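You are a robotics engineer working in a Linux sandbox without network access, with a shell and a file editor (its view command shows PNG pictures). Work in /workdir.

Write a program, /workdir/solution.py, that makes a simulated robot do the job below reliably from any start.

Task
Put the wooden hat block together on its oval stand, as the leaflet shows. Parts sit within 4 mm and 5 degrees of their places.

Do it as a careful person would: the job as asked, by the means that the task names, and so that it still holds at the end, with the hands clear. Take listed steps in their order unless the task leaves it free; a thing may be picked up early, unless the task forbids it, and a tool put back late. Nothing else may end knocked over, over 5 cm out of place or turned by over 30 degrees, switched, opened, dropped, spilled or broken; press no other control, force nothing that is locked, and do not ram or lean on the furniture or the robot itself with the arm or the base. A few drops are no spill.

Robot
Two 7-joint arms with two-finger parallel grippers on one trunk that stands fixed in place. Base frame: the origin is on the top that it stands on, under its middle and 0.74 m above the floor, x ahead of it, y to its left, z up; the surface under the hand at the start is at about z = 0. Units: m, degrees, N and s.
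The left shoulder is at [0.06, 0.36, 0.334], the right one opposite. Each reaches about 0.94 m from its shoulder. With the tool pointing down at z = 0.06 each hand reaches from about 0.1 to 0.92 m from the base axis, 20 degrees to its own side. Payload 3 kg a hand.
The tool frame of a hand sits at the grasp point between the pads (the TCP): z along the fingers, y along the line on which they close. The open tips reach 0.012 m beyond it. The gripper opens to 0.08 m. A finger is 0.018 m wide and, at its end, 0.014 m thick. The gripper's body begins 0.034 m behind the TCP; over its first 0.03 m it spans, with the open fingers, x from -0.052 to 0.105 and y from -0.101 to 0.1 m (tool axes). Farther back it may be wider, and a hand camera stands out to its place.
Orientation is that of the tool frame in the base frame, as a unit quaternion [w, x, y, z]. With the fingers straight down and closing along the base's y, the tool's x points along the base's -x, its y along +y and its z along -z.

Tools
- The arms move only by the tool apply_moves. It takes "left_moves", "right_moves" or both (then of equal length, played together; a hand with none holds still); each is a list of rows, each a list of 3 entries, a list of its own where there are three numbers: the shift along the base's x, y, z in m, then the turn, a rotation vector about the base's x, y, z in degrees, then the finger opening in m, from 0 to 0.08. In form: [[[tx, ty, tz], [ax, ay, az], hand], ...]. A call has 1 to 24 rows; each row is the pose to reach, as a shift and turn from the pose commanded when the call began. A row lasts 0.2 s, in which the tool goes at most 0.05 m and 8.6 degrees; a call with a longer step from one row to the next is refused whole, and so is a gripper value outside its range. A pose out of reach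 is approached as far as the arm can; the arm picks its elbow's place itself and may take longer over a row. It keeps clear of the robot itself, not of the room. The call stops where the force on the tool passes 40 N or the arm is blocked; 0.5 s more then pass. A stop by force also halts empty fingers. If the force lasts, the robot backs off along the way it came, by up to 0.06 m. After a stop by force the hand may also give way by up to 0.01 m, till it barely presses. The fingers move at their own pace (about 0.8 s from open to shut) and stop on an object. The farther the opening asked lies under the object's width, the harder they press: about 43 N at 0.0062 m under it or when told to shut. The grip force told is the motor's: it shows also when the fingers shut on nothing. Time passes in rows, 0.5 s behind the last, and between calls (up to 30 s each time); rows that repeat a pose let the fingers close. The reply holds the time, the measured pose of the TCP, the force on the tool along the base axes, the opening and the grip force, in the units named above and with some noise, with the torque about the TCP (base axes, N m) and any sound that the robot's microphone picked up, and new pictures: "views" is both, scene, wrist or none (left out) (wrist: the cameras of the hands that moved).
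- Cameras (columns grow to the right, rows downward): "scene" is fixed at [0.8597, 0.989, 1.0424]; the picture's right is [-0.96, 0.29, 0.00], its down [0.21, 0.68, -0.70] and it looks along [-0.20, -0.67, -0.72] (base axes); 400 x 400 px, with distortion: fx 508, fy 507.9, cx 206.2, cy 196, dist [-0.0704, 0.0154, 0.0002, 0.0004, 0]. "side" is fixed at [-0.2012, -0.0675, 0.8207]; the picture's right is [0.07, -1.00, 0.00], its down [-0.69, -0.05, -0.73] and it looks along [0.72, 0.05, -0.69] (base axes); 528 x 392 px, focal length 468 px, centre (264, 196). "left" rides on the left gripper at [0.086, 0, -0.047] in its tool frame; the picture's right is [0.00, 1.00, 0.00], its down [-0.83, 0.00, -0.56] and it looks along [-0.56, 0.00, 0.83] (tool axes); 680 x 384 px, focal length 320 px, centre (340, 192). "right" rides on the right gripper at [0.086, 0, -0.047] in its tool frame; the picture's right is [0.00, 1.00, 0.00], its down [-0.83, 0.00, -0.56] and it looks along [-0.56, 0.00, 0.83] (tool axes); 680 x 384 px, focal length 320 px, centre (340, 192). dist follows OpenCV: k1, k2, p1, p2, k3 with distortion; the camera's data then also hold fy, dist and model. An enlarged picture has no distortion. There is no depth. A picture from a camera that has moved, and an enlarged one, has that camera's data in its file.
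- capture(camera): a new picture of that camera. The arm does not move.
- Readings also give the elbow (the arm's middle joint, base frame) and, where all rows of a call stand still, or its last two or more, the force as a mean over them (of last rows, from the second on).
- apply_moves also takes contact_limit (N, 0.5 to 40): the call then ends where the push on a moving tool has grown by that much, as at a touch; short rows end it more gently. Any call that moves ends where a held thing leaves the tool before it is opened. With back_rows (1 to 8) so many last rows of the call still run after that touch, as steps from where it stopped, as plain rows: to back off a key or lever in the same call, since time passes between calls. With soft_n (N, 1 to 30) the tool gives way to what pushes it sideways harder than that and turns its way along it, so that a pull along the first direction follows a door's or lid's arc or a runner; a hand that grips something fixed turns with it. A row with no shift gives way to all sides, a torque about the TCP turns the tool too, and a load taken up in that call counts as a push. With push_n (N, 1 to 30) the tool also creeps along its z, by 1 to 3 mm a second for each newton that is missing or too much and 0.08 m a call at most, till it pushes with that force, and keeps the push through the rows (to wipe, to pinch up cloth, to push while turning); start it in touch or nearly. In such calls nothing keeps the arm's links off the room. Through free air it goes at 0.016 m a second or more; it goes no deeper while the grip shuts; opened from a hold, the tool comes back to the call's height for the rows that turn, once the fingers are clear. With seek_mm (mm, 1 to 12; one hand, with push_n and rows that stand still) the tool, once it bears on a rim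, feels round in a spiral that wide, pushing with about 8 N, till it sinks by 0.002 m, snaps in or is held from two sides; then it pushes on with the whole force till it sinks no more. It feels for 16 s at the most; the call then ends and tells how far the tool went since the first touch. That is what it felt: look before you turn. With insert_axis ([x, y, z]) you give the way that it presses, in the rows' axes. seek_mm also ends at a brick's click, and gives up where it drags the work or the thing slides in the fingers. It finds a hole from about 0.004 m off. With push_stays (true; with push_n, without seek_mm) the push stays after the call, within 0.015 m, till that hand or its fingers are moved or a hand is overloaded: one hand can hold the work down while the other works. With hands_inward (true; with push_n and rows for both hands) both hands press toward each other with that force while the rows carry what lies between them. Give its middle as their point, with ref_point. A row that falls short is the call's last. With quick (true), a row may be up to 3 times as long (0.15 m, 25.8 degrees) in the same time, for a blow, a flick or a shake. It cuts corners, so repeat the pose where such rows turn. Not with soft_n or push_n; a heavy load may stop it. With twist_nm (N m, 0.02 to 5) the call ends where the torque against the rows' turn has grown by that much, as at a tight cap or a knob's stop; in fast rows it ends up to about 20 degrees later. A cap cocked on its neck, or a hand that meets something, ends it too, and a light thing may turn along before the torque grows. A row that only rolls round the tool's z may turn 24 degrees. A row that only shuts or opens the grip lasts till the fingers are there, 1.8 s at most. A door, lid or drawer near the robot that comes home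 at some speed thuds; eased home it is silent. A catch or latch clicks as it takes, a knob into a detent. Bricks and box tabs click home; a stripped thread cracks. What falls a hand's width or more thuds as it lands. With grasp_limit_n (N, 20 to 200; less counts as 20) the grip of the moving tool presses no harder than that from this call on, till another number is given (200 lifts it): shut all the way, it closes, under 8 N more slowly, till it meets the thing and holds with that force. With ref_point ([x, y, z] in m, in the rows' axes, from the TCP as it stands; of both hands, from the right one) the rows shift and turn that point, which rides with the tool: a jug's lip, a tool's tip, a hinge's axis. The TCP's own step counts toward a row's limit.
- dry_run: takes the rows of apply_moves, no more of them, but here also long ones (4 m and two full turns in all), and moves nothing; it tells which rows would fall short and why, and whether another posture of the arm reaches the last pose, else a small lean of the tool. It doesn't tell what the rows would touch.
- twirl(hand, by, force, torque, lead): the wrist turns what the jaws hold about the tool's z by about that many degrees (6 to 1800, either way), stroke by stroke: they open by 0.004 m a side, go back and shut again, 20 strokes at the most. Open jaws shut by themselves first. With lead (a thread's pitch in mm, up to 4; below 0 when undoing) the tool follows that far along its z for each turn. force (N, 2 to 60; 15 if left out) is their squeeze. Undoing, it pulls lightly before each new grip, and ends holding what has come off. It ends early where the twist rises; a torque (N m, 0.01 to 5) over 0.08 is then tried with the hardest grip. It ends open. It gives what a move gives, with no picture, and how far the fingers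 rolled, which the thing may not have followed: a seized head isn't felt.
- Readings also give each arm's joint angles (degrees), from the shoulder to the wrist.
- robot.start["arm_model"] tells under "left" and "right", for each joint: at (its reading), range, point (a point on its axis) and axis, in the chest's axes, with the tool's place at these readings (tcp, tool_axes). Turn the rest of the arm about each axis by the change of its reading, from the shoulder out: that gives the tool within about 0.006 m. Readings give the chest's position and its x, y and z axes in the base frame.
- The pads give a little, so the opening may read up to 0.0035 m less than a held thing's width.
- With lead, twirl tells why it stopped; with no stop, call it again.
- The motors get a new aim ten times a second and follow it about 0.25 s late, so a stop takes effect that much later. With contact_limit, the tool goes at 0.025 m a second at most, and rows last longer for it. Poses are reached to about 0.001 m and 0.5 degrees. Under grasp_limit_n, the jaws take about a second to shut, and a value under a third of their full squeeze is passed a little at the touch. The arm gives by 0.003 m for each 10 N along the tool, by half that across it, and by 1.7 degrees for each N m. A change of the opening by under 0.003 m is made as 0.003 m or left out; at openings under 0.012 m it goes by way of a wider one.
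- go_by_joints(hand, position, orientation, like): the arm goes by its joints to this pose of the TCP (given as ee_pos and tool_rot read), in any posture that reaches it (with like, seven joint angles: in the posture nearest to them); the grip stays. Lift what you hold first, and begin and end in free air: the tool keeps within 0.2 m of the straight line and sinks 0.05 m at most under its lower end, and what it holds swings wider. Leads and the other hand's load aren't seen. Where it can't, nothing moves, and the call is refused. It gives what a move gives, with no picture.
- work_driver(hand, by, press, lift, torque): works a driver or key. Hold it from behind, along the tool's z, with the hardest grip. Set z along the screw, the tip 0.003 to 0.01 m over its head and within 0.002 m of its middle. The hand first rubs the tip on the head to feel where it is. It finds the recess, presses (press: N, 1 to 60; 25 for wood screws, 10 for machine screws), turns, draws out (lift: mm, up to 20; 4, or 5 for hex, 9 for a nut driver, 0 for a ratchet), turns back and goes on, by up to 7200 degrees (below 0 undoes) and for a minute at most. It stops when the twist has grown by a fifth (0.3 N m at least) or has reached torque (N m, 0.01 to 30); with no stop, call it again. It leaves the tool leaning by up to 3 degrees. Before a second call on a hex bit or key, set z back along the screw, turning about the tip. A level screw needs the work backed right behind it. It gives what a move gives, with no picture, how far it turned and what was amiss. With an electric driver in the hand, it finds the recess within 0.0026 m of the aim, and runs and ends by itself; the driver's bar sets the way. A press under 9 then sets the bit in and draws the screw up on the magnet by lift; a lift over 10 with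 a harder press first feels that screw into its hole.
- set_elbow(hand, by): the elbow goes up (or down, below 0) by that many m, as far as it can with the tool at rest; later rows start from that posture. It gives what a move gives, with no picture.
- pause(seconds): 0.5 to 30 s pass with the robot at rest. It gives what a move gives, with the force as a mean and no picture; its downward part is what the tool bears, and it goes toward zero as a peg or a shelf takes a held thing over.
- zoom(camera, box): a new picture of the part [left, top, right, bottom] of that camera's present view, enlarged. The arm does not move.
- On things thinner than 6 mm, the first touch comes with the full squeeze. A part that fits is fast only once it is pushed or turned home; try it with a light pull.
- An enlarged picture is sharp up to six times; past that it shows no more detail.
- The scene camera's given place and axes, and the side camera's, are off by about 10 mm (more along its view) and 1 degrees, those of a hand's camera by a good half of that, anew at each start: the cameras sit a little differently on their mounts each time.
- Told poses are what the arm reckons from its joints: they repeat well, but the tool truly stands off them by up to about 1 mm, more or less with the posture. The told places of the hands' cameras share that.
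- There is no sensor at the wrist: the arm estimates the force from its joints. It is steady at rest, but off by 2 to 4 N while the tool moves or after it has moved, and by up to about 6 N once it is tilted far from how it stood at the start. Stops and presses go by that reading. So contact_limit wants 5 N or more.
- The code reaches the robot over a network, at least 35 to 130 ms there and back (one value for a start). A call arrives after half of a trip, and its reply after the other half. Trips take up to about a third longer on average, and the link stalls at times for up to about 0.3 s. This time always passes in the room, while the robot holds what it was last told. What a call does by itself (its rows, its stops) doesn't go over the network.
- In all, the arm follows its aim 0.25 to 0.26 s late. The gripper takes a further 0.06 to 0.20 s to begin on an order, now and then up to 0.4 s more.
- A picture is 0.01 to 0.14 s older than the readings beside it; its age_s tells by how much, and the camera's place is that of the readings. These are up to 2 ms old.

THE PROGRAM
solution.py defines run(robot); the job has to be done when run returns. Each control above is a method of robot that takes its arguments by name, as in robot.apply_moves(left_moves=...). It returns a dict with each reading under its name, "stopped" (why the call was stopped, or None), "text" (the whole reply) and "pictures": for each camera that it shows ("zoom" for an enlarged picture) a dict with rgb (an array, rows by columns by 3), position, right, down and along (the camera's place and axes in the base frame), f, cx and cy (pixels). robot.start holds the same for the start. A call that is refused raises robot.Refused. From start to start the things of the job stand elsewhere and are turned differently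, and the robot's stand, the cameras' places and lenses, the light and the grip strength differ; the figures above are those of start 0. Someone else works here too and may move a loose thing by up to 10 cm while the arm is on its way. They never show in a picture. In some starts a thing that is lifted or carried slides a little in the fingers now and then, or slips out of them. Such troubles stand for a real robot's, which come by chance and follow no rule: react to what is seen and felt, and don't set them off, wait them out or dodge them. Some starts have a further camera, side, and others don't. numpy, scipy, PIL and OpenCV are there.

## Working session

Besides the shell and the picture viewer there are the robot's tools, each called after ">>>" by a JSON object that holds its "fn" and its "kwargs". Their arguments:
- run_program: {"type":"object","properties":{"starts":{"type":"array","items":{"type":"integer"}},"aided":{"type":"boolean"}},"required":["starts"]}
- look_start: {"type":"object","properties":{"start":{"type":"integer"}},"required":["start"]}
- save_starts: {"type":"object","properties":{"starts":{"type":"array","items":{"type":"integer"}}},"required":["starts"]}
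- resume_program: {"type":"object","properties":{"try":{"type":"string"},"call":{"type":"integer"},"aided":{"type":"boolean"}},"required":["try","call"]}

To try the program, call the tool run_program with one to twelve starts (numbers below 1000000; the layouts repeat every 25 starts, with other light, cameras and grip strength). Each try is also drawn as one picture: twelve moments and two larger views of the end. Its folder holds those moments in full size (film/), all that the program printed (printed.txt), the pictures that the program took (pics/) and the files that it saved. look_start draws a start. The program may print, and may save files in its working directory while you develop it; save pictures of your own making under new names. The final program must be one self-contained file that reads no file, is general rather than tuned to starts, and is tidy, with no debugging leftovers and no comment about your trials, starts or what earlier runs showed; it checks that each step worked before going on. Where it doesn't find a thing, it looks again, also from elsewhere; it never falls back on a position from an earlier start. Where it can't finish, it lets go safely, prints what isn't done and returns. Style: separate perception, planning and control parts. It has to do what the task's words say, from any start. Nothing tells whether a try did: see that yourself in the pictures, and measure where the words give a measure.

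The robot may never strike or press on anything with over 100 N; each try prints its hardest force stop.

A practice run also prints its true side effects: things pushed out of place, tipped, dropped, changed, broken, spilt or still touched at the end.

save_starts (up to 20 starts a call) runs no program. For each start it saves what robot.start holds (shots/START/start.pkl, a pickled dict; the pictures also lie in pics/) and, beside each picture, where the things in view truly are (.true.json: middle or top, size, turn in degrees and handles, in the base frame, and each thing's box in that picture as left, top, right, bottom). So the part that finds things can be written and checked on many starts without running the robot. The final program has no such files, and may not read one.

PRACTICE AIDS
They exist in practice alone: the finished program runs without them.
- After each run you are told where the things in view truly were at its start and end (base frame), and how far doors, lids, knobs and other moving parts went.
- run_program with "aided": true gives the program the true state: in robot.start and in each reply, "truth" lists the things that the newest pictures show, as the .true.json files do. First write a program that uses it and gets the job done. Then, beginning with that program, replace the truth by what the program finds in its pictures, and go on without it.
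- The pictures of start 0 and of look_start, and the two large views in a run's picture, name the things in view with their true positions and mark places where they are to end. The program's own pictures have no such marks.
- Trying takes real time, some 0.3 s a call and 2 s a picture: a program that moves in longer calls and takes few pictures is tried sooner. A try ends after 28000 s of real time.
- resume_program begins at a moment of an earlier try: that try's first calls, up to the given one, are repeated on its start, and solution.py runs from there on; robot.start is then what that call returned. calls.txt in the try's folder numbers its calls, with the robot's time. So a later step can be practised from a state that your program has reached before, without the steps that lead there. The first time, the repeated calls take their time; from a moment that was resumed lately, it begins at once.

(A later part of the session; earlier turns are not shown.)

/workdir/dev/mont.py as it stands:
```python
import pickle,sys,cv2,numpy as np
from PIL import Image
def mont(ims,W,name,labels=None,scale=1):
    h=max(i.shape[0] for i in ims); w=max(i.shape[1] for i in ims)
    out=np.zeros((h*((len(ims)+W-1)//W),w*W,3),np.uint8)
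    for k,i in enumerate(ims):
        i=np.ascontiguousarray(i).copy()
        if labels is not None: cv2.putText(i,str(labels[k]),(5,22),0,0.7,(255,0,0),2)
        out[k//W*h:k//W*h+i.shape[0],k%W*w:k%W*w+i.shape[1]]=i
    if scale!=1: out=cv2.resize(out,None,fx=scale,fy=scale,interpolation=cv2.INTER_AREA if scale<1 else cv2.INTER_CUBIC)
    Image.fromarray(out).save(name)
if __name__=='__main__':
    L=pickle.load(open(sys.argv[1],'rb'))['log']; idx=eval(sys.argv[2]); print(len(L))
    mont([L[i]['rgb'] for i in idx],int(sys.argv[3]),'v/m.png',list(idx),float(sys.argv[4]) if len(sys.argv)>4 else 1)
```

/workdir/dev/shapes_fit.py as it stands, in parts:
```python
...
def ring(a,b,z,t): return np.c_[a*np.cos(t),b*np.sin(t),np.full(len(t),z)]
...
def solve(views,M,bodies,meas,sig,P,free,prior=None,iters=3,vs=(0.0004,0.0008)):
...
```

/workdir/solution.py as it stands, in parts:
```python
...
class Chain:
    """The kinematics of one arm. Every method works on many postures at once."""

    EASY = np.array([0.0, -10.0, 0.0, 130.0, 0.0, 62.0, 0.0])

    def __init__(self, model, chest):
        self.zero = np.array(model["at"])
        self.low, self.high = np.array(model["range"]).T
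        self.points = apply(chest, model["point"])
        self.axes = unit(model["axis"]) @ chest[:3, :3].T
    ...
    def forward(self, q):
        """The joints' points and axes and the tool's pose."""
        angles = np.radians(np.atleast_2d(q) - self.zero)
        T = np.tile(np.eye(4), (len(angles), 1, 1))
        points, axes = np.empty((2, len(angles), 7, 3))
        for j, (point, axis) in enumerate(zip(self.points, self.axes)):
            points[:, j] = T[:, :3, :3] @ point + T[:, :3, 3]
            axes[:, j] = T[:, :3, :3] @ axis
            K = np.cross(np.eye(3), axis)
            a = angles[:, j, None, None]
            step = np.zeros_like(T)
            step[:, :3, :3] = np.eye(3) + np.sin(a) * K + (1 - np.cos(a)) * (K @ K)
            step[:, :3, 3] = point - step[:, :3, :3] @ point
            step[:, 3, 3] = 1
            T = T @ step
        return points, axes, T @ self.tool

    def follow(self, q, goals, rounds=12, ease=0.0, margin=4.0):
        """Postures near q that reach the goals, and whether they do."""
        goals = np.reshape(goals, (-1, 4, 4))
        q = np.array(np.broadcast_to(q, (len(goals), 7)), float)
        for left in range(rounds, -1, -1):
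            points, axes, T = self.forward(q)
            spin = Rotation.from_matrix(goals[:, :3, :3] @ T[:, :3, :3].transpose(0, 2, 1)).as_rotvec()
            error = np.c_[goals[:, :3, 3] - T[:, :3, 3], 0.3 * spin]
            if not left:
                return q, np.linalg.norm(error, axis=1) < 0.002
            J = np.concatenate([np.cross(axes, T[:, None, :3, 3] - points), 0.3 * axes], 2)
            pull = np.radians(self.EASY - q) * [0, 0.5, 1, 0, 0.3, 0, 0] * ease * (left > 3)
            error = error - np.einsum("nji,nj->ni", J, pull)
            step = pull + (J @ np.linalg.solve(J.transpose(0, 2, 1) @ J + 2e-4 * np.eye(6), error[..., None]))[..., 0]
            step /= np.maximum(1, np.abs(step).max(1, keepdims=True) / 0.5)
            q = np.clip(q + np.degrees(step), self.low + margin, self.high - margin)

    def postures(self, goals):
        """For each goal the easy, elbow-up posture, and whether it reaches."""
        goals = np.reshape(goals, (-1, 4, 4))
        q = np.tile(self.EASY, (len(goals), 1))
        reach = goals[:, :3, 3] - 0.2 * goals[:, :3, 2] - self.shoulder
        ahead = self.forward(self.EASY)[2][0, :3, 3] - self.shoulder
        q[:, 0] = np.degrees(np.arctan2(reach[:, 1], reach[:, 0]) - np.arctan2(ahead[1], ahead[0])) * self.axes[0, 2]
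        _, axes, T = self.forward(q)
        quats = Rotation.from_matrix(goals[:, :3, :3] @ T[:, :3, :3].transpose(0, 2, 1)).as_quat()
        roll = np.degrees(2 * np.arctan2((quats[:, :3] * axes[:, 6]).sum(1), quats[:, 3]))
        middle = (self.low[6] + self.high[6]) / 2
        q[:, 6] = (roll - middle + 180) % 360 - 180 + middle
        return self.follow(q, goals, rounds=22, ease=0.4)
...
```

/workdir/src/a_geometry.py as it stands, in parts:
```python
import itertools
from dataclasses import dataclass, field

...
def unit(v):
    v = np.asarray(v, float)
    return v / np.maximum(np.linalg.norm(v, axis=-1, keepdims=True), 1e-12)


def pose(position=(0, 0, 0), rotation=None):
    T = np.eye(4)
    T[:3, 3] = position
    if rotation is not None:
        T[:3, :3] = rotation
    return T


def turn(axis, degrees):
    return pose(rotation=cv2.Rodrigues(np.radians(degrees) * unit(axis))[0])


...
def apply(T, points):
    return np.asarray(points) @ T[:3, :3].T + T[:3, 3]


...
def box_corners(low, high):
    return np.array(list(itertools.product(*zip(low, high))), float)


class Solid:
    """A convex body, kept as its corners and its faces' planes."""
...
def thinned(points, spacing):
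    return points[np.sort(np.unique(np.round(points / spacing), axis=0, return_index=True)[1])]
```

View /workdir/v/s0.png

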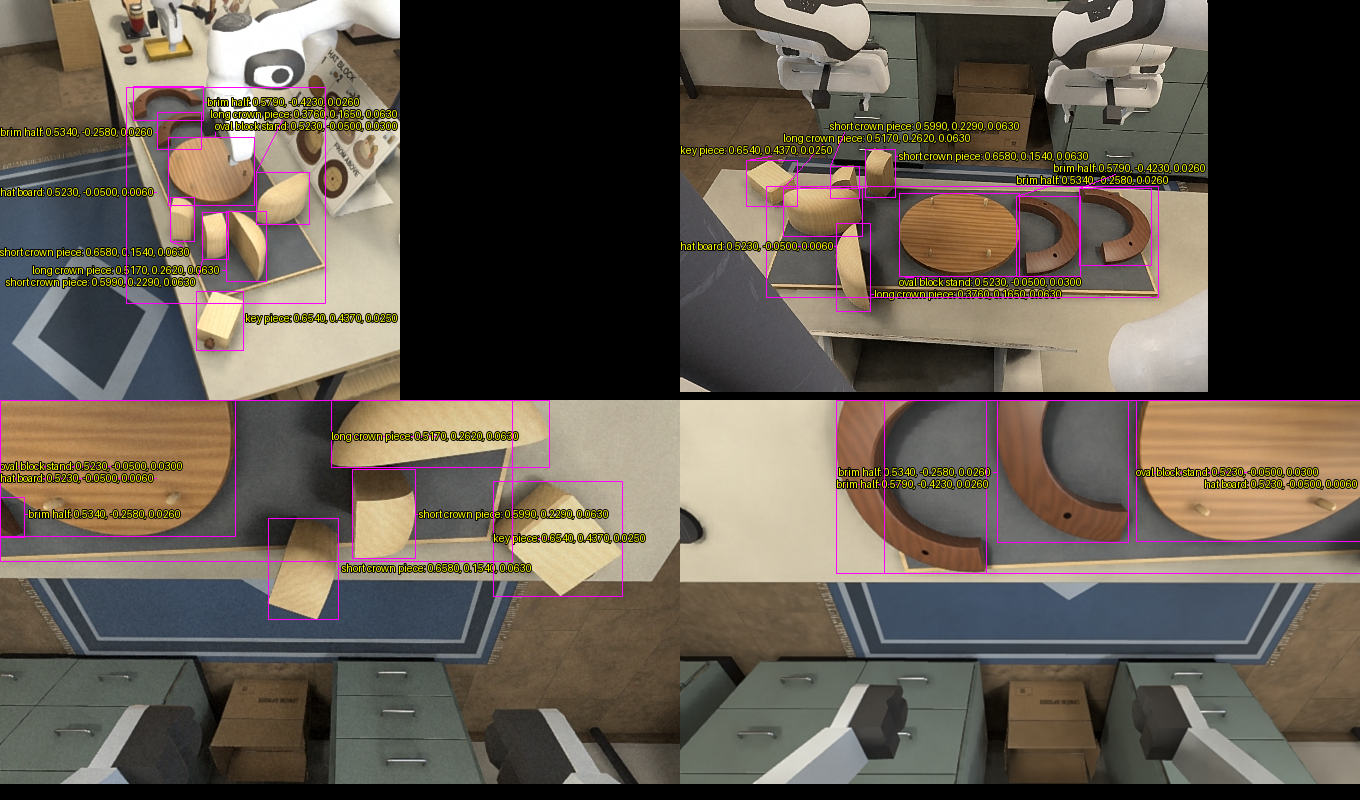

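View /workdir/v/m.png

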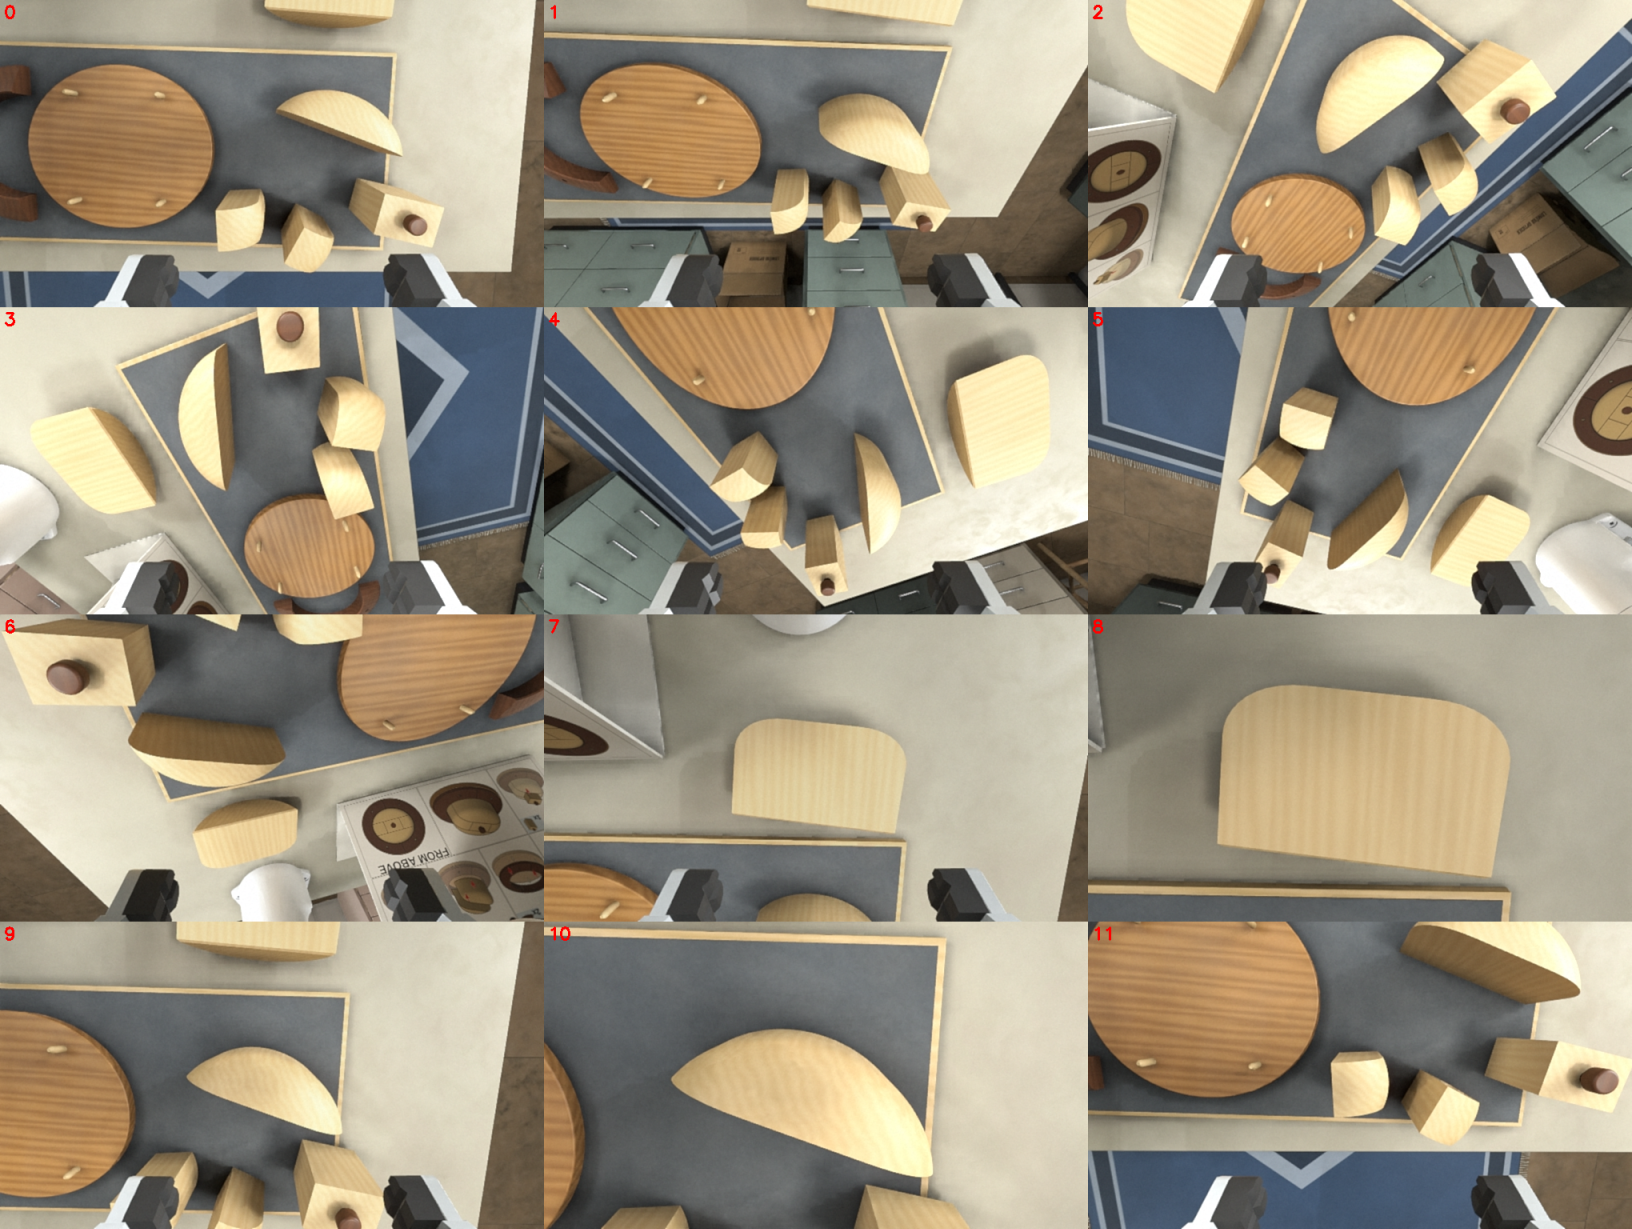

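```bash
cd /workdir; python - <<'E'
import json,glob
for s in range(25):
    seen={}
    for f in glob.glob(f'shots/{s}/pics/*.true.json'):
        for t in json.load(open(f))['things']: seen[(t['name'],tuple(t['centre']))]=t
    o=[]
    for k in sorted(seen):
        t=seen[k]; n={'oval':'S','brim':'B','long':'L','shor':'s','key ':'K','hat ':'bd'}.get(t['name'][:4],t['name'][:6])
        o.append(f"{n}({t['centre'][0]*1000:.0f},{t['centre'][1]*1000:.0f},{t['yaw']:.0f}"+(f",t{t['tilt']}" if t['tilt'] else '')+')')
    print(s,' '.join(o))
E
python - <<'E'
import pickle,numpy as np
np.set_printoptions(precision=3,suppress=True,linewidth=150)
for s in (0,1,8,15,20):
    S=pickle.load(open(f'/workdir/shots/{s}/start.pkl','rb'))
    print(s,S['chest position'],S['left_ee_pos'],S['right_ee_pos'],S['left_tool_rot'])
m=S['arm_model']['left']
for k,v in m.items(): print(k,np.array(v))
print(S.keys()); print({k:(v if k!='rgb' else v.shape) for k,v in S['pictures']['scene'].items()})
E
```

```text
0 B(534,-258,-87) B(579,-423,-84) bd(523,-50,93) K(654,437,-38,t90) L(376,165,18) L(517,262,98) S(523,-50,93) s(599,229,90) s(658,154,157)
1 B(463,-424,74) B(584,-243,-89) bd(528,-15,91) K(588,351,-179) leafle(180,66,90) L(319,225,91,t90) L(511,260,89) S(553,-12,4) s(611,176,95) s(673,254,-62)
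2 B(525,-179,-90) B(572,-394,111,t5) bd(525,30,90) K(662,407,-81) L(394,270,-115) L(510,305,88) S(525,30,90) s(615,305,87) s(674,218,156)
3 B(454,-389,-100) B(508,-218,-92) bd(516,-10,88) K(669,414,118,t15) leafle(163,-5,91) L(328,109,81,t8) L(457,283,178) S(516,-10,88) s(630,176,-28) s(653,278,113)
4 B(527,-243,-91) B(554,-398,87) bd(531,-34,89) K(622,362,14) L(386,215,71) L(521,241,87) S(531,-34,89) s(651,169,93) s(686,262,-75)
5 B(520,-231,-93) B(536,-408,-94) bd(530,-22,87) K(682,341,-28) L(391,217,-42) L(527,253,85) S(530,-22,87) s(623,164,91) s(632,248,84)
6 B(483,-171,-89) B(484,-297,-89) bd(480,38,91) K(561,399,-179) L(312,258,-150,t7) L(462,313,89) S(480,38,91) s(567,314,88) s(629,222,-169)
7 B(529,-124,-90) B(595,-327,91) bd(531,85,90) K(678,474,-136) leafle(215,-18,86) L(388,349,60) L(518,360,88) S(531,85,90) s(618,274,94) s(623,359,87)
8 B(502,-330,64) B(507,-135,-91) bd(512,73,89) K(591,460,-103) L(277,379,84,t90) L(465,392,69) S(512,73,89) s(602,261,93) s(634,349,62)
9 B(454,-339,134,t4) B(506,-128,-93) bd(515,80,87) K(574,573,166,t90) leafle(183,45,83) L(401,352,-123) L(512,355,85) S(515,80,87) s(617,351,84) s(662,273,66)
10 B(414,-419,98) B(500,-236,-94) bd(513,-28,86) K(603,357,-76) L(433,290,-85) L(516,247,84) S(513,-28,86) s(610,156,90) s(621,240,83)
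11 B(511,-363,78) B(518,-195,-91) bd(522,14,89) K(644,416,-156) leafle(230,-26,91) L(359,285,-50,t8) L(513,289,87) S(522,14,89) s(597,231,79) s(679,281,-145)
12 B(521,-128,-91) B(564,-331,-78,t10) bd(524,81,89) K(649,484,140) L(357,396,-133,t8) L(485,392,-90) S(524,81,89) s(618,355,86) s(650,281,168)
13 B(518,-537,36,t4) B(525,-323,-89) bd(522,-115,91) K(662,252,88) L(377,196,117) L(503,160,89) S(522,-115,91) s(608,161,88) s(659,76,-81)
14 B(524,-332,-73) B(525,-135,-89) bd(523,74,91) K(610,464,-107) leafle(209,-39,98) L(375,351,-9) L(506,348,89) S(523,74,91) s(607,264,95) s(657,370,2)
15 black (1025,-409,129) B(581,-159,-47) B(757,-267,114) bd(439,-7,133) K(267,376,-25) L(164,86,-24) L(240,184,131) S(439,-7,133) s(346,292,-98) s(412,245,-53) yellow(944,-548,135)
16 B(536,-133,-89) B(538,-259,-89) bd(533,76,91) K(561,588,178,t90) leafle(207,-24,83) L(351,337,-177,t6) L(515,351,89) S(533,76,91) s(587,313,172) s(672,367,-119)
17 B(487,-366,-94) B(496,-241,-94) bd(510,-33,86) K(638,349,69) L(327,119,-108) L(514,243,84) S(536,-34,-5) s(619,235,83) s(648,156,-118)
18 B(456,-298,-90) B(511,-130,-91) bd(514,78,89) K(604,480,-37) L(382,319,76) L(502,353,87) S(514,78,89) s(601,267,93) s(607,352,86)
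19 B(535,-139,-89) B(536,-265,-89) bd(532,70,91) K(586,560,-35,t90) leafle(167,2,89) L(393,331,42) L(514,345,89) S(532,70,91) s(646,357,-101) s(648,274,-61)
20 B(508,-405,77) B(543,-233,-91) bd(545,-24,89) K(656,335,74) L(413,292,75) L(532,251,87) S(545,-24,89) s(632,165,93) s(637,250,86)
21 B(543,-422,-90) B(544,-296,-90) bd(544,-88,90) K(538,391,-3,t90) L(408,215,120) L(529,187,88) S(544,-88,90) s(632,220,30) s(654,111,-173)
22 B(486,-138,-89) B(489,-264,-89) bd(481,71,91) K(571,450,-43) L(327,360,-48) L(460,345,89) S(481,71,91) s(540,265,92) s(631,270,-68)
23 B(515,-366,-91) B(517,-240,-91) bd(519,-31,89) K(644,368,24) leafle(191,-46,81) L(354,280,-20,t7) L(508,244,87) S(519,-31,89) s(628,272,-74) s(668,189,-144)
24 B(470,-313,-91) B(471,-187,-91) bd(474,22,89) K(585,387,31) L(355,301,-87) L(443,341,-95) S(474,22,89) s(568,295,86) s(603,206,-20)
0 [0.0, -0.0, 0.3339] [0.57, 0.1924, 0.3201] [0.5774, -0.3016, 0.3074] [0.0, 0.0, 1.0, 0.0]
1 [0.0, 0.0001, 0.3339] [0.4958, 0.2409, 0.3267] [0.6101, -0.2194, 0.274] [0.0, 0.0, 1.0, 0.0]
8 [-0.0001, -0.0001, 0.3341] [0.4406, 0.2857, 0.341] [0.6685, -0.1368, 0.3429] [0.0, 0.002, 1.0, 0.0]
15 [-0.0, -0.0001, 0.3341] [0.5567, 0.2373, 0.2888] [0.6944, -0.3599, 0.2888] [0.0, 0.0, 1.0, 0.0]
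20 [0.0001, -0.0, 0.3341] [0.5091, 0.2639, 0.3167] [0.523, -0.1541, 0.3465] [0.0, -0.001, 1.0, 0.0]
at [  6.29 -14.12   5.55 136.58   1.66  57.51  10.87]
range [[-164.  164.]
 [ -99.   99.]
 [-164.  164.]
 [   6.  174.]
 [-164.  164.]
 [ -33.  179.]
 [-209.  119.]]
point [[ 0.06   0.36   0.   ]
 [ 0.06   0.36   0.   ]
 [-0.017  0.368  0.306]
 [ 0.062  0.352  0.327]
 [ 0.423  0.281  0.19 ]
 [ 0.423  0.281  0.19 ]
 [ 0.509  0.264  0.083]]
axis [[ 0.     0.    -1.   ]
 [ 0.11   0.994  0.   ]
 [ 0.243 -0.027 -0.97 ]
 [ 0.202  0.979  0.024]
 [-0.828  0.158  0.537]
 [ 0.187  0.982 -0.001]
 [ 0.001  0.001  1.   ]]
slides [False False False False False False False]
tcp [ 0.509  0.264 -0.017]
tool_axes [[-1.    -0.002  0.001]
 [-0.002  1.    -0.001]
 [-0.001 -0.001 -1.   ]]
dict_keys(['stopped', 'text', 'time_s', 'left_ee_pos', 'left_tool_rot', 'left_wrist_force', 'left_torque', 'left_width', 'left_finger_force', 'left_joint angles', 'left_elbow', 'right_ee_pos', 'right_tool_rot', 'right_wrist_force', 'right_torque', 'right_width', 'right_finger_force', 'right_joint angles', 'right_elbow', 'chest position', 'chest axes', 'pictures', 'arm_model'])
{'position': array([1.019, 0.633, 0.638]), 'right': array([-0.776,  0.63 ,  0.   ]), 'down': array([ 0.357,  0.44 , -0.824]), 'along': array([-0.519, -0.64 , -0.567]), 'f': 350.1, 'cx': 206.2, 'cy': 196.0, 'fy': 350.0, 'dist': array([-0.07 ,  0.015,  0.   ,  0.   ,  0.   ]), 'model': 'radial', 'age_s': 0.043, 'rgb': (400, 400, 3)}
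```

```bash
cd /workdir; python dev/mont.py runs/006_start1/log.pkl "list(range(0,6))" 3 0.8; python -c "
import pickle;print(pickle.load(open('v/fit2.pkl','rb'))[0] if isinstance(pickle.load(open('v/fit2.pkl','rb')),(tuple,list)) else pickle.load(open('v/fit2.pkl','rb')).keys())"; cat dev/fit2.py; ls runs/010_start8; cat runs/010_start8/calls.txt | head -20
```

```text
6
{'left': array([-0.00424418, -0.00460704,  0.00119558, -0.00329398,  0.00723103,
        0.00025522]), 'right': array([-0.00203716,  0.00290282, -0.00251901,  0.00592741,  0.00620257,
        0.00211634])}
from shapes_fit import *
import shapes_fit
from mont import mont
shapes_fit.PIX=float(sys.argv[1])
D=pickle.load(open('/workdir/runs/004_start8/log.pkl','rb'))
views=[View(p) for p in D['log']]
M,B=pickle.load(open('/workdir/v/fit1.pkl','rb'))
bodies=[[Shape(k,P),T] for k,T in B]
bodies[0][1]=pose(bodies[0][1][:3,3])@turn(Z,88.6)
prior={i:(0 if b[0].kind=='board' else .011) for i,b in enumerate(bodies) if b[1][2,2]>.9}
free=[k for k in P if k not in('ly','sx','nn','nl','tc','oz','bx')]
for r in (6,6,5,4,4,3,3,2,2,2,2):
    for b in bodies: b[0]=Shape(b[0].kind,P)
    meas=[m for v in views for m in measure(v,M,bodies,r,3)]
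    print(r,solve(views,M,bodies,meas,r/2.5,P,free,prior,vs=(2e-4,4e-4)),{k:(np.round(m[:3]*1e3,1),np.round(np.degrees(m[3:]),2)) for k,m in M.items()})
print({k:round(float(v)*1e3,2) for k,v in P.items()})
for sh,T in bodies: print(sh.kind,np.round(T[:3,3],4),round(heading(T[:3,0]),1))
print(np.round([np.r_[v.d[:3]*1e3,np.degrees(v.d[3:])] for v in views[::2]],2))
for b in bodies: b[0]=Shape(b[0].kind,P)
meas=[m for v in views for m in measure(v,M,bodies,3,3)]
mont([draw(views[2],meas,3)[:700,700:1800],draw(views[30],meas,3)[:700,500:1600],draw(views[32],meas,3)[:700,:1100],draw(views[16],meas,3)[250:950,500:1600]],2,'/workdir/v/m.png',scale=.9)
pickle.dump((M,[(b[0].kind,b[1]) for b in bodies],P),open('/workdir/v/fit2.pkl','wb'))
calls.txt
film
film.png
log.pkl
pics
printed.txt
solution.py
1 3.6 s apply_moves
2 5.5 s apply_moves
3 9.4 s go_by_joints
4 10.5 s apply_moves
5 11.3 s apply_moves
6 13.2 s apply_moves
7 13.3 s capture
8 13.4 s capture
9 13.4 s zoom
10 14.3 s apply_moves
11 14.4 s capture
12 14.5 s capture
13 14.5 s zoom
14 16.3 s apply_moves
15 16.4 s capture
16 16.4 s capture
17 16.5 s zoom
18 18.8 s apply_moves
19 18.8 s capture
20 18.9 s capture
```

View /workdir/v/m.png

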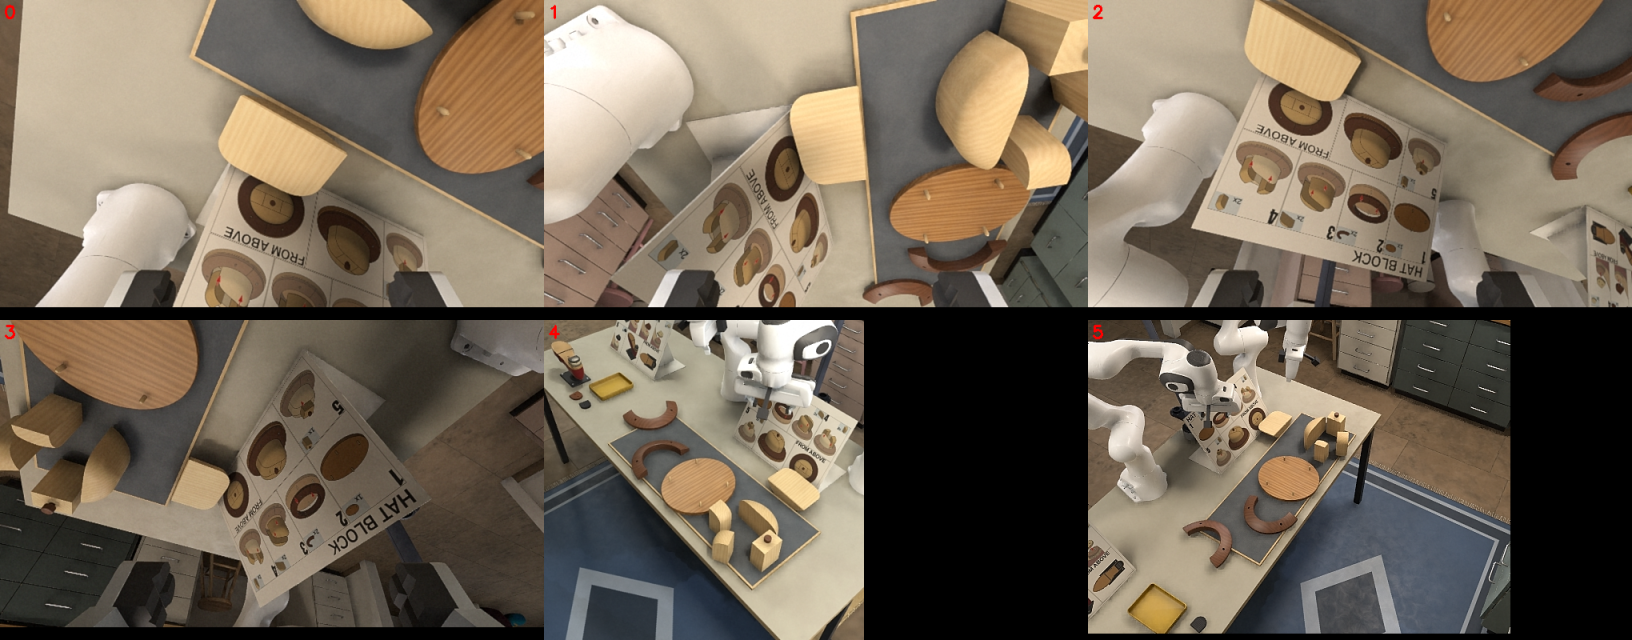

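```bash
cd /workdir; python -c "
import pickle;P=pickle.load(open('v/fit2.pkl','rb'))[2];print({k:round(float(v)*1e3,2) for k,v in P.items()})"
cat > src/b_models.py <<'E'


# ======================================================================================
# Models: the things of the job and the robot
# ======================================================================================

class Shape:
    """A rigid thing, as convex solids that block and hide, and as edges that can be seen.

    A loft is a stack of closed rings; a mark is a line on a face, with that face's normal.
    """

    def __init__(self, name, lofts, marks=(), rings_per_solid=None):
        self.name = name
        edges = [self._loft_edges(np.array(loft, float)) for loft in lofts]
        for line, normal in marks:
            edges.append((np.stack([line[:-1], line[1:]], 1), np.tile(normal, (len(line) - 1, 2, 1))))
        self.ends, self.normals = (np.concatenate(column) for column in zip(*edges))
        bend = (self.normals[:, 0] * self.normals[:, 1]).sum(1)
        self.sharp = bend < 0.6
        self.sharp[len(bend) - sum(len(line) - 1 for line, _ in marks):] = True
        self.solids = []
        for loft in lofts:
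            step = rings_per_solid or len(loft)
            self.solids += [Solid(np.vstack(loft[i:i + step + 1])) for i in range(0, len(loft) - 1, step)]
        self.corners = np.vstack([solid.corners for solid in self.solids])
        self.low, self.high = self.corners.min(0), self.corners.max(0)
        self.middle = (self.low + self.high) / 2

    @staticmethod
    def _loft_edges(rings):
        beside = np.roll(rings, -1, 1)
        centres = rings.mean(1, keepdims=True)
        faces = unit(np.cross(beside[1:] - rings[:-1], rings[1:] - beside[:-1]))
        faces *= np.sign((faces * (rings[:-1] - centres[:-1])).sum())
        caps = unit(np.cross(rings - centres, beside - centres).sum(1, keepdims=True))
        caps *= np.sign((caps[0] * (centres[1] - centres[0])).sum())
        layers = np.concatenate([np.broadcast_to(-caps[:1], rings[:1].shape), faces,
                                 np.broadcast_to(caps[-1:], rings[:1].shape)])
        ends = [np.stack([rings[:-1], rings[1:]], 2), np.stack([rings, beside], 2)]
        normals = [np.stack([faces, np.roll(faces, 1, 1)], 2), np.stack([layers[:-1], layers[1:]], 2)]
        return tuple(np.concatenate([a.reshape(-1, 2, 3) for a in pair]) for pair in (ends, normals))

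    def distance(self, points):
        return np.min([solid.distance(points) for solid in self.solids], 0)

    @cached_property
    def skin(self):
        return thinned(np.vstack([solid.skin(0.01) for solid in self.solids]), 0.008)


def arc(a, b, z, angles):
    return np.c_[a * np.cos(angles), b * np.sin(angles), np.full(len(angles), z)]


def oval(a, b, z, count):
    return arc(a, b, z, np.arange(count) * 2 * np.pi / count)


def oblong(a, b, z):
    return np.array([[a, b, z], [-a, b, z], [-a, -b, z], [a, -b, z]])


def closed(ring):
    return np.vstack([ring, ring[:1]])


BOARD_TOP = 0.011
STAND_TOP = 0.015
PEG = np.array([0.0635, 0.0784, 0.0])
PEG_TOP = 0.037
BRIM_TOP = 0.030
BRIM_INSIDE = (0.0906, 0.0757)
BRIM_OUTSIDE = (0.1326, 0.1176)
CROWN_TOP = 0.1037
SLOT = (0.036, 0.025)
KNOB_RADIUS = 0.011

# Where each part's origin, the middle of its foot, lies on the stand.
SEATS = {"brim half": np.array([0.066, 0, 0]), "long crown piece": np.array([0, 0.05, 0]),
         "short crown piece": np.array([0.063, 0, 0]), "key piece": np.zeros(3)}


def crown_levels():
    """Half axes and height of the crown's oval, from its foot up over its shoulder."""
    shoulder = np.linspace(0, np.pi / 2, 8)
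    return [(0.0899, 0.0748, 0.0)] + [(0.05 + 0.0399 * c, 0.0361 + 0.0387 * c, CROWN_TOP - 0.0336 * (1 - s))
                                      for c, s in zip(np.cos(shoulder), np.sin(shoulder))]


def long_shape():
    rings = [arc(a, b, z, np.pi / 2 + np.arccos(SLOT[1] / b) * np.linspace(-1, 1, 21)) for a, b, z in crown_levels()]
    return Shape("long crown piece", [np.array(rings) - SEATS["long crown piece"]])


def short_shape():
    rings = [np.vstack([[SLOT[0], -SLOT[1], z], arc(a, b, z, np.arcsin(SLOT[1] / b) * np.linspace(-1, 1, 9)),
                        [SLOT[0], SLOT[1], z]]) for a, b, z in crown_levels()]
    return Shape("short crown piece", [np.array(rings) - SEATS["short crown piece"]])


def key_shape():
    block = [oblong(SLOT[0] - 0.002, SLOT[1] - 0.002, 0), oblong(*SLOT, 0.005), oblong(*SLOT, CROWN_TOP)]
    knob = [oval(r, r, z, 20) for r, z in ((KNOB_RADIUS, 0.111), (KNOB_RADIUS, 0.122), (KNOB_RADIUS - 0.002, 0.124))]
    return Shape("key piece", [block, knob])


def brim_shape():
    (ia, ib), (oa, ob) = BRIM_INSIDE, BRIM_OUTSIDE
    section = [(ia, ib, 0), (oa, ob, 0), (oa, ob, 0.0116), (ia + 0.002, ib + 0.002, BRIM_TOP), (ia, ib, 0.028)]
    rings = np.stack([arc(*corner, np.linspace(-np.pi / 2, np.pi / 2, 49)) for corner in section], 1)
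    holes = []
    for side in (-1, 1):
        normal = unit(Z + 0.46 * unit([0.48, 0.88 * side, 0]))
        rim = closed(oval(0.0044, 0.0044, 0, 12))
        rim[:, 2] = 0.0232 - rim @ normal / normal[2]
        holes.append((rim + PEG * [1, side, 1] - SEATS["brim half"], normal))
    return Shape("brim half", [rings - SEATS["brim half"]], holes, rings_per_solid=4)


def stand_shape():
    plate = [oval(0.1367, 0.1217, z, 72) for z in (0, STAND_TOP)]
    peg = np.array([oval(r, r, z, 12) for r, z in ((0.004, STAND_TOP), (0.004, PEG_TOP - 0.004), (0.002, PEG_TOP))])
    return Shape("stand", [plate] + [peg + PEG * [i, j, 1] for i in (-1, 1) for j in (-1, 1)])


def board_shape():
    felt = closed(oblong(0.4044, 0.1494, BOARD_TOP))
    return Shape("board", [[oblong(0.41, 0.155, z) for z in (0, BOARD_TOP)]], [(felt, Z)])


BOARD, STAND = board_shape(), stand_shape()
BRIM, LONG, SHORT, KEY = brim_shape(), long_shape(), short_shape(), key_shape()
LEAFLET_ORDER = (BRIM, BRIM, LONG, LONG, SHORT, SHORT, KEY)

HANDS = ("left", "right")
FULL_OPENING = 0.08
CAMERA_ON_TOOL = pose((0.086, 0, -0.047)) @ turn(Y, -34.25) @ turn(Z, 90)
MAST = Solid(box_corners((-0.1, -0.06, 0), (0.03, 0.06, 0.9)))


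def other(hand):
    return HANDS[hand == "left"]


class Gripper:
    """The gripper's surface in the tool frame, as one cloud of points for each convex piece."""

    FINGER = Solid([(x * half, y, z) for x in (-1, 1) for half, thick, z in
                    ((0.009, 0.0145, 0.012), (0.0105, 0.027, -0.021), (0.0105, 0.027, -0.034))
                    for y in (0, thick)]).skin(0.004)
    BODY = [Solid(corners).skin(0.009) for corners in (
        np.vstack([oblong(0.02, 0.1, -0.034), oblong(0.032, 0.103, -0.06), oblong(0.032, 0.103, -0.1)]),
        box_corners((-0.052, -0.02, -0.075), (-0.03, 0.02, -0.04)),
        box_corners((0.07, -0.016, -0.078), (0.115, 0.016, -0.036)),
        box_corners((0.03, -0.01, -0.1), (0.09, 0.01, -0.06)))]

    @classmethod
    def fingers(cls, opening):
        return [(cls.FINGER + opening / 2 * Y) * [1, side, 1] for side in (-1, 1)]

    @classmethod
    def points(cls, opening):
        return np.vstack(cls.fingers(opening) + cls.BODY)


class Chain:
    """The kinematics of one arm. Every method works on many postures at once."""

    EASY = np.array([0.0, -10.0, 0.0, 130.0, 0.0, 62.0, 0.0])
    BALL_RADII = np.repeat([0.09, 0.085, 0.08, 0.065, 0.058], [4, 5, 7, 2, 3])

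    def __init__(self, model, chest):
        self.zero = np.array(model["at"])
        self.low, self.high = np.array(model["range"]).T
        self.points = apply(chest, model["point"])
        self.axes = unit(model["axis"]) @ chest[:3, :3].T
        self.tool = chest @ pose(model["tcp"], Rotation.from_matrix(np.array(model["tool_axes"]).T).as_matrix())
        self.shoulder = self.points[0]

    def forward(self, q):
        """The joints' points and axes and the tool's pose."""
        angles = np.radians(np.atleast_2d(q) - self.zero)
        T = np.tile(np.eye(4), (len(angles), 1, 1))
        points, axes = np.empty((2, len(angles), 7, 3))
        for j, (point, axis) in enumerate(zip(self.points, self.axes)):
            points[:, j] = T[:, :3, :3] @ point + T[:, :3, 3]
            axes[:, j] = T[:, :3, :3] @ axis
            K = np.cross(np.eye(3), axis)
            a = angles[:, j, None, None]
            step = np.zeros_like(T)
            step[:, :3, :3] = np.eye(3) + np.sin(a) * K + (1 - np.cos(a)) * (K @ K)
            step[:, :3, 3] = point - step[:, :3, :3] @ point
            step[:, 3, 3] = 1
            T = T @ step
        return points, axes, T @ self.tool

    def balls(self, q):
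        """Centres of the balls that cover the arm: column, upper arm, forearm, wrist and flange."""
        points, _, T = self.forward(q)
        shoulder, elbow, wrist = points[:, 0], points[:, 3], points[:, 4]
        tcp, axis = T[:, :3, 3], T[:, :3, 2]
        links = [(shoulder * [1, 1, 0], shoulder, 4), (shoulder, points[:, 2], 5),
                 (elbow + 0.5 * (points[:, 2] - shoulder) * 0.25, wrist, 7),
                 (wrist, tcp - 0.207 * axis, 2), (tcp - 0.225 * axis, tcp - 0.13 * axis, 3)]
        return np.concatenate([np.linspace(a, b, count, axis=1) for a, b, count in links], 1)

    def follow(self, q, goals, rounds=12, ease=0.0):
        """Postures near q that reach the goals, and whether they do."""
        goals = np.reshape(goals, (-1, 4, 4))
        q = np.array(np.broadcast_to(q, (len(goals), 7)), float)
        for left in range(rounds, -1, -1):
            points, axes, T = self.forward(q)
            spin = Rotation.from_matrix(goals[:, :3, :3] @ T[:, :3, :3].transpose(0, 2, 1)).as_rotvec()
            error = np.c_[goals[:, :3, 3] - T[:, :3, 3], 0.3 * spin]
            if not left:
                return q, np.linalg.norm(error, axis=1) < 0.002
            J = np.concatenate([np.cross(axes, T[:, None, :3, 3] - points), 0.3 * axes], 2)
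            pull = np.radians(self.EASY - q) * [0, 0.5, 1, 0, 0.3, 0, 0] * ease * (left > 3)
            error = error - np.einsum("nji,nj->ni", J, pull)
            step = pull + (J @ np.linalg.solve(J.transpose(0, 2, 1) @ J + 2e-4 * np.eye(6), error[..., None]))[..., 0]
            step /= np.maximum(1, np.abs(step).max(1, keepdims=True) / 0.5)
            q = np.clip(q + np.degrees(step), self.low + 4, self.high - 4)

    def postures(self, goals):
        """For each goal the easy, elbow-up posture, and whether it reaches."""
        goals = np.reshape(goals, (-1, 4, 4))
        q = np.tile(self.EASY, (len(goals), 1))
        reach = goals[:, :3, 3] - 0.2 * goals[:, :3, 2] - self.shoulder
        ahead = self.forward(self.EASY)[2][0, :3, 3] - self.shoulder
        q[:, 0] = np.degrees(np.arctan2(reach[:, 1], reach[:, 0]) - np.arctan2(ahead[1], ahead[0])) * self.axes[0, 2]
        _, axes, T = self.forward(q)
        quats = Rotation.from_matrix(goals[:, :3, :3] @ T[:, :3, :3].transpose(0, 2, 1)).as_quat()
        roll = np.degrees(2 * np.arctan2((quats[:, :3] * axes[:, 6]).sum(1), quats[:, 3]))
        middle = (self.low[6] + self.high[6]) / 2
        q[:, 6] = (roll - middle + 180) % 360 - 180 + middle
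        return self.follow(q, goals, rounds=22, ease=0.4)

    def strain(self, q):
        """Zero for postures well inside the joints' ranges, one at a limit or with the arm stretched out."""
        room = np.minimum(q - self.low - [0, 0, 0, 25, 0, 0, 0], self.high - q)
        return np.clip(1 - room / [30, 20, 30, 20, 30, 25, 35], 0, None).max(-1)
E
sed -i 's/^from dataclasses import dataclass, field$/from dataclasses import dataclass, field\nfrom functools import cached_property/' src/a_geometry.py
cat > dev/build.py <<'E'
import sys,glob
parts=sorted(glob.glob('/workdir/src/*.py'))
txt=''.join(open(p).read() for p in parts)
open('/workdir/dev/lib.py','w').write(txt)
if len(sys.argv)>1:
    for extra in sys.argv[1:]:
        if extra!='final': txt+='\n\n'+open('/workdir/dev/'+extra).read()
    open('/workdir/solution.py','w').write(txt)
E
python dev/build.py; cd dev; time python - <<'E'
from lib import *
import pickle
np.set_printoptions(precision=3,suppress=True,linewidth=150)
print(CAMERA_ON_TOOL)
for s in (BOARD,STAND,BRIM,LONG,SHORT,KEY):
    mid=s.ends.mean(1); o=mid+1e-4*unit(s.normals.sum(1))
    print(s.name,len(s.ends),s.sharp.sum(),[len(x.planes) for x in s.solids],s.low,s.high,(s.distance(o)>0).mean(),len(s.skin))
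print(len(Gripper.points(.08)))
E
```

```text
{'ca': 89.93, 'cb': 74.79, 'ch': 103.59, 'sh': 33.57, 'sra': 39.88, 'srb': 38.74, 'sp': 1981.63, 'ly': 25.0, 'sx': 36.0, 'sy': 25.05, 'kx': 36.1, 'ky': 25.13, 'kxb': 35.3, 'kyb': 24.86, 'kh': 103.64, 'nr': 10.9, 'nh': 123.41, 'nl': 113.0, 'nc': 2.0, 'nn': 8.0, 'ba': 132.57, 'bb': 117.61, 'ia': 90.56, 'ib': 75.68, 'bh': 29.95, 'oh': 11.61, 'cw': 1.91, 'chh': 2.33, 'bx': 0.3, 'hx': 63.47, 'hy': 78.41, 'hr': 4.27, 'hz': 23.17, 'ta': 136.48, 'tb': 121.46, 'th': 14.94, 'tc': 1.0, 'px': 63.51, 'py': 78.46, 'pr': 3.94, 'ph': 38.26, 'pc': 4.65, 'ox': 409.03, 'oy': 153.87, 'oz': 11.0, 'rim': 5.33, 'rz': 11.06}
[[ 0.    -0.827 -0.563  0.086]
 [ 1.     0.     0.     0.   ]
 [ 0.    -0.563  0.827 -0.047]
 [ 0.     0.     0.     1.   ]]
board 16 16 [6] [-0.41  -0.155  0.   ] [0.41  0.155 0.011] 1.0 4916
stand 456 240 [74, 26, 26, 26, 26] [-0.137 -0.122  0.   ] [0.137 0.122 0.037] 0.8947368421052632 996
brim half 509 226 [20, 21, 22, 22, 22, 20, 20, 22, 22, 22, 21, 20] [-0.066 -0.118  0.   ] [0.067 0.118 0.03 ] 0.7642436149312377 474
long crown piece 357 38 [303] [-0.085 -0.025  0.   ] [0.085 0.025 0.104] 1.0 419
short crown piece 187 46 [125] [-0.027 -0.025  0.   ] [0.027 0.025 0.104] 1.0 202
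key piece 120 36 [10, 42] [-0.036 -0.025  0.   ] [0.036 0.025 0.124] 1.0 275
1676
real	0m0.655s
user	0m0.703s
sys	0m0.057s
```

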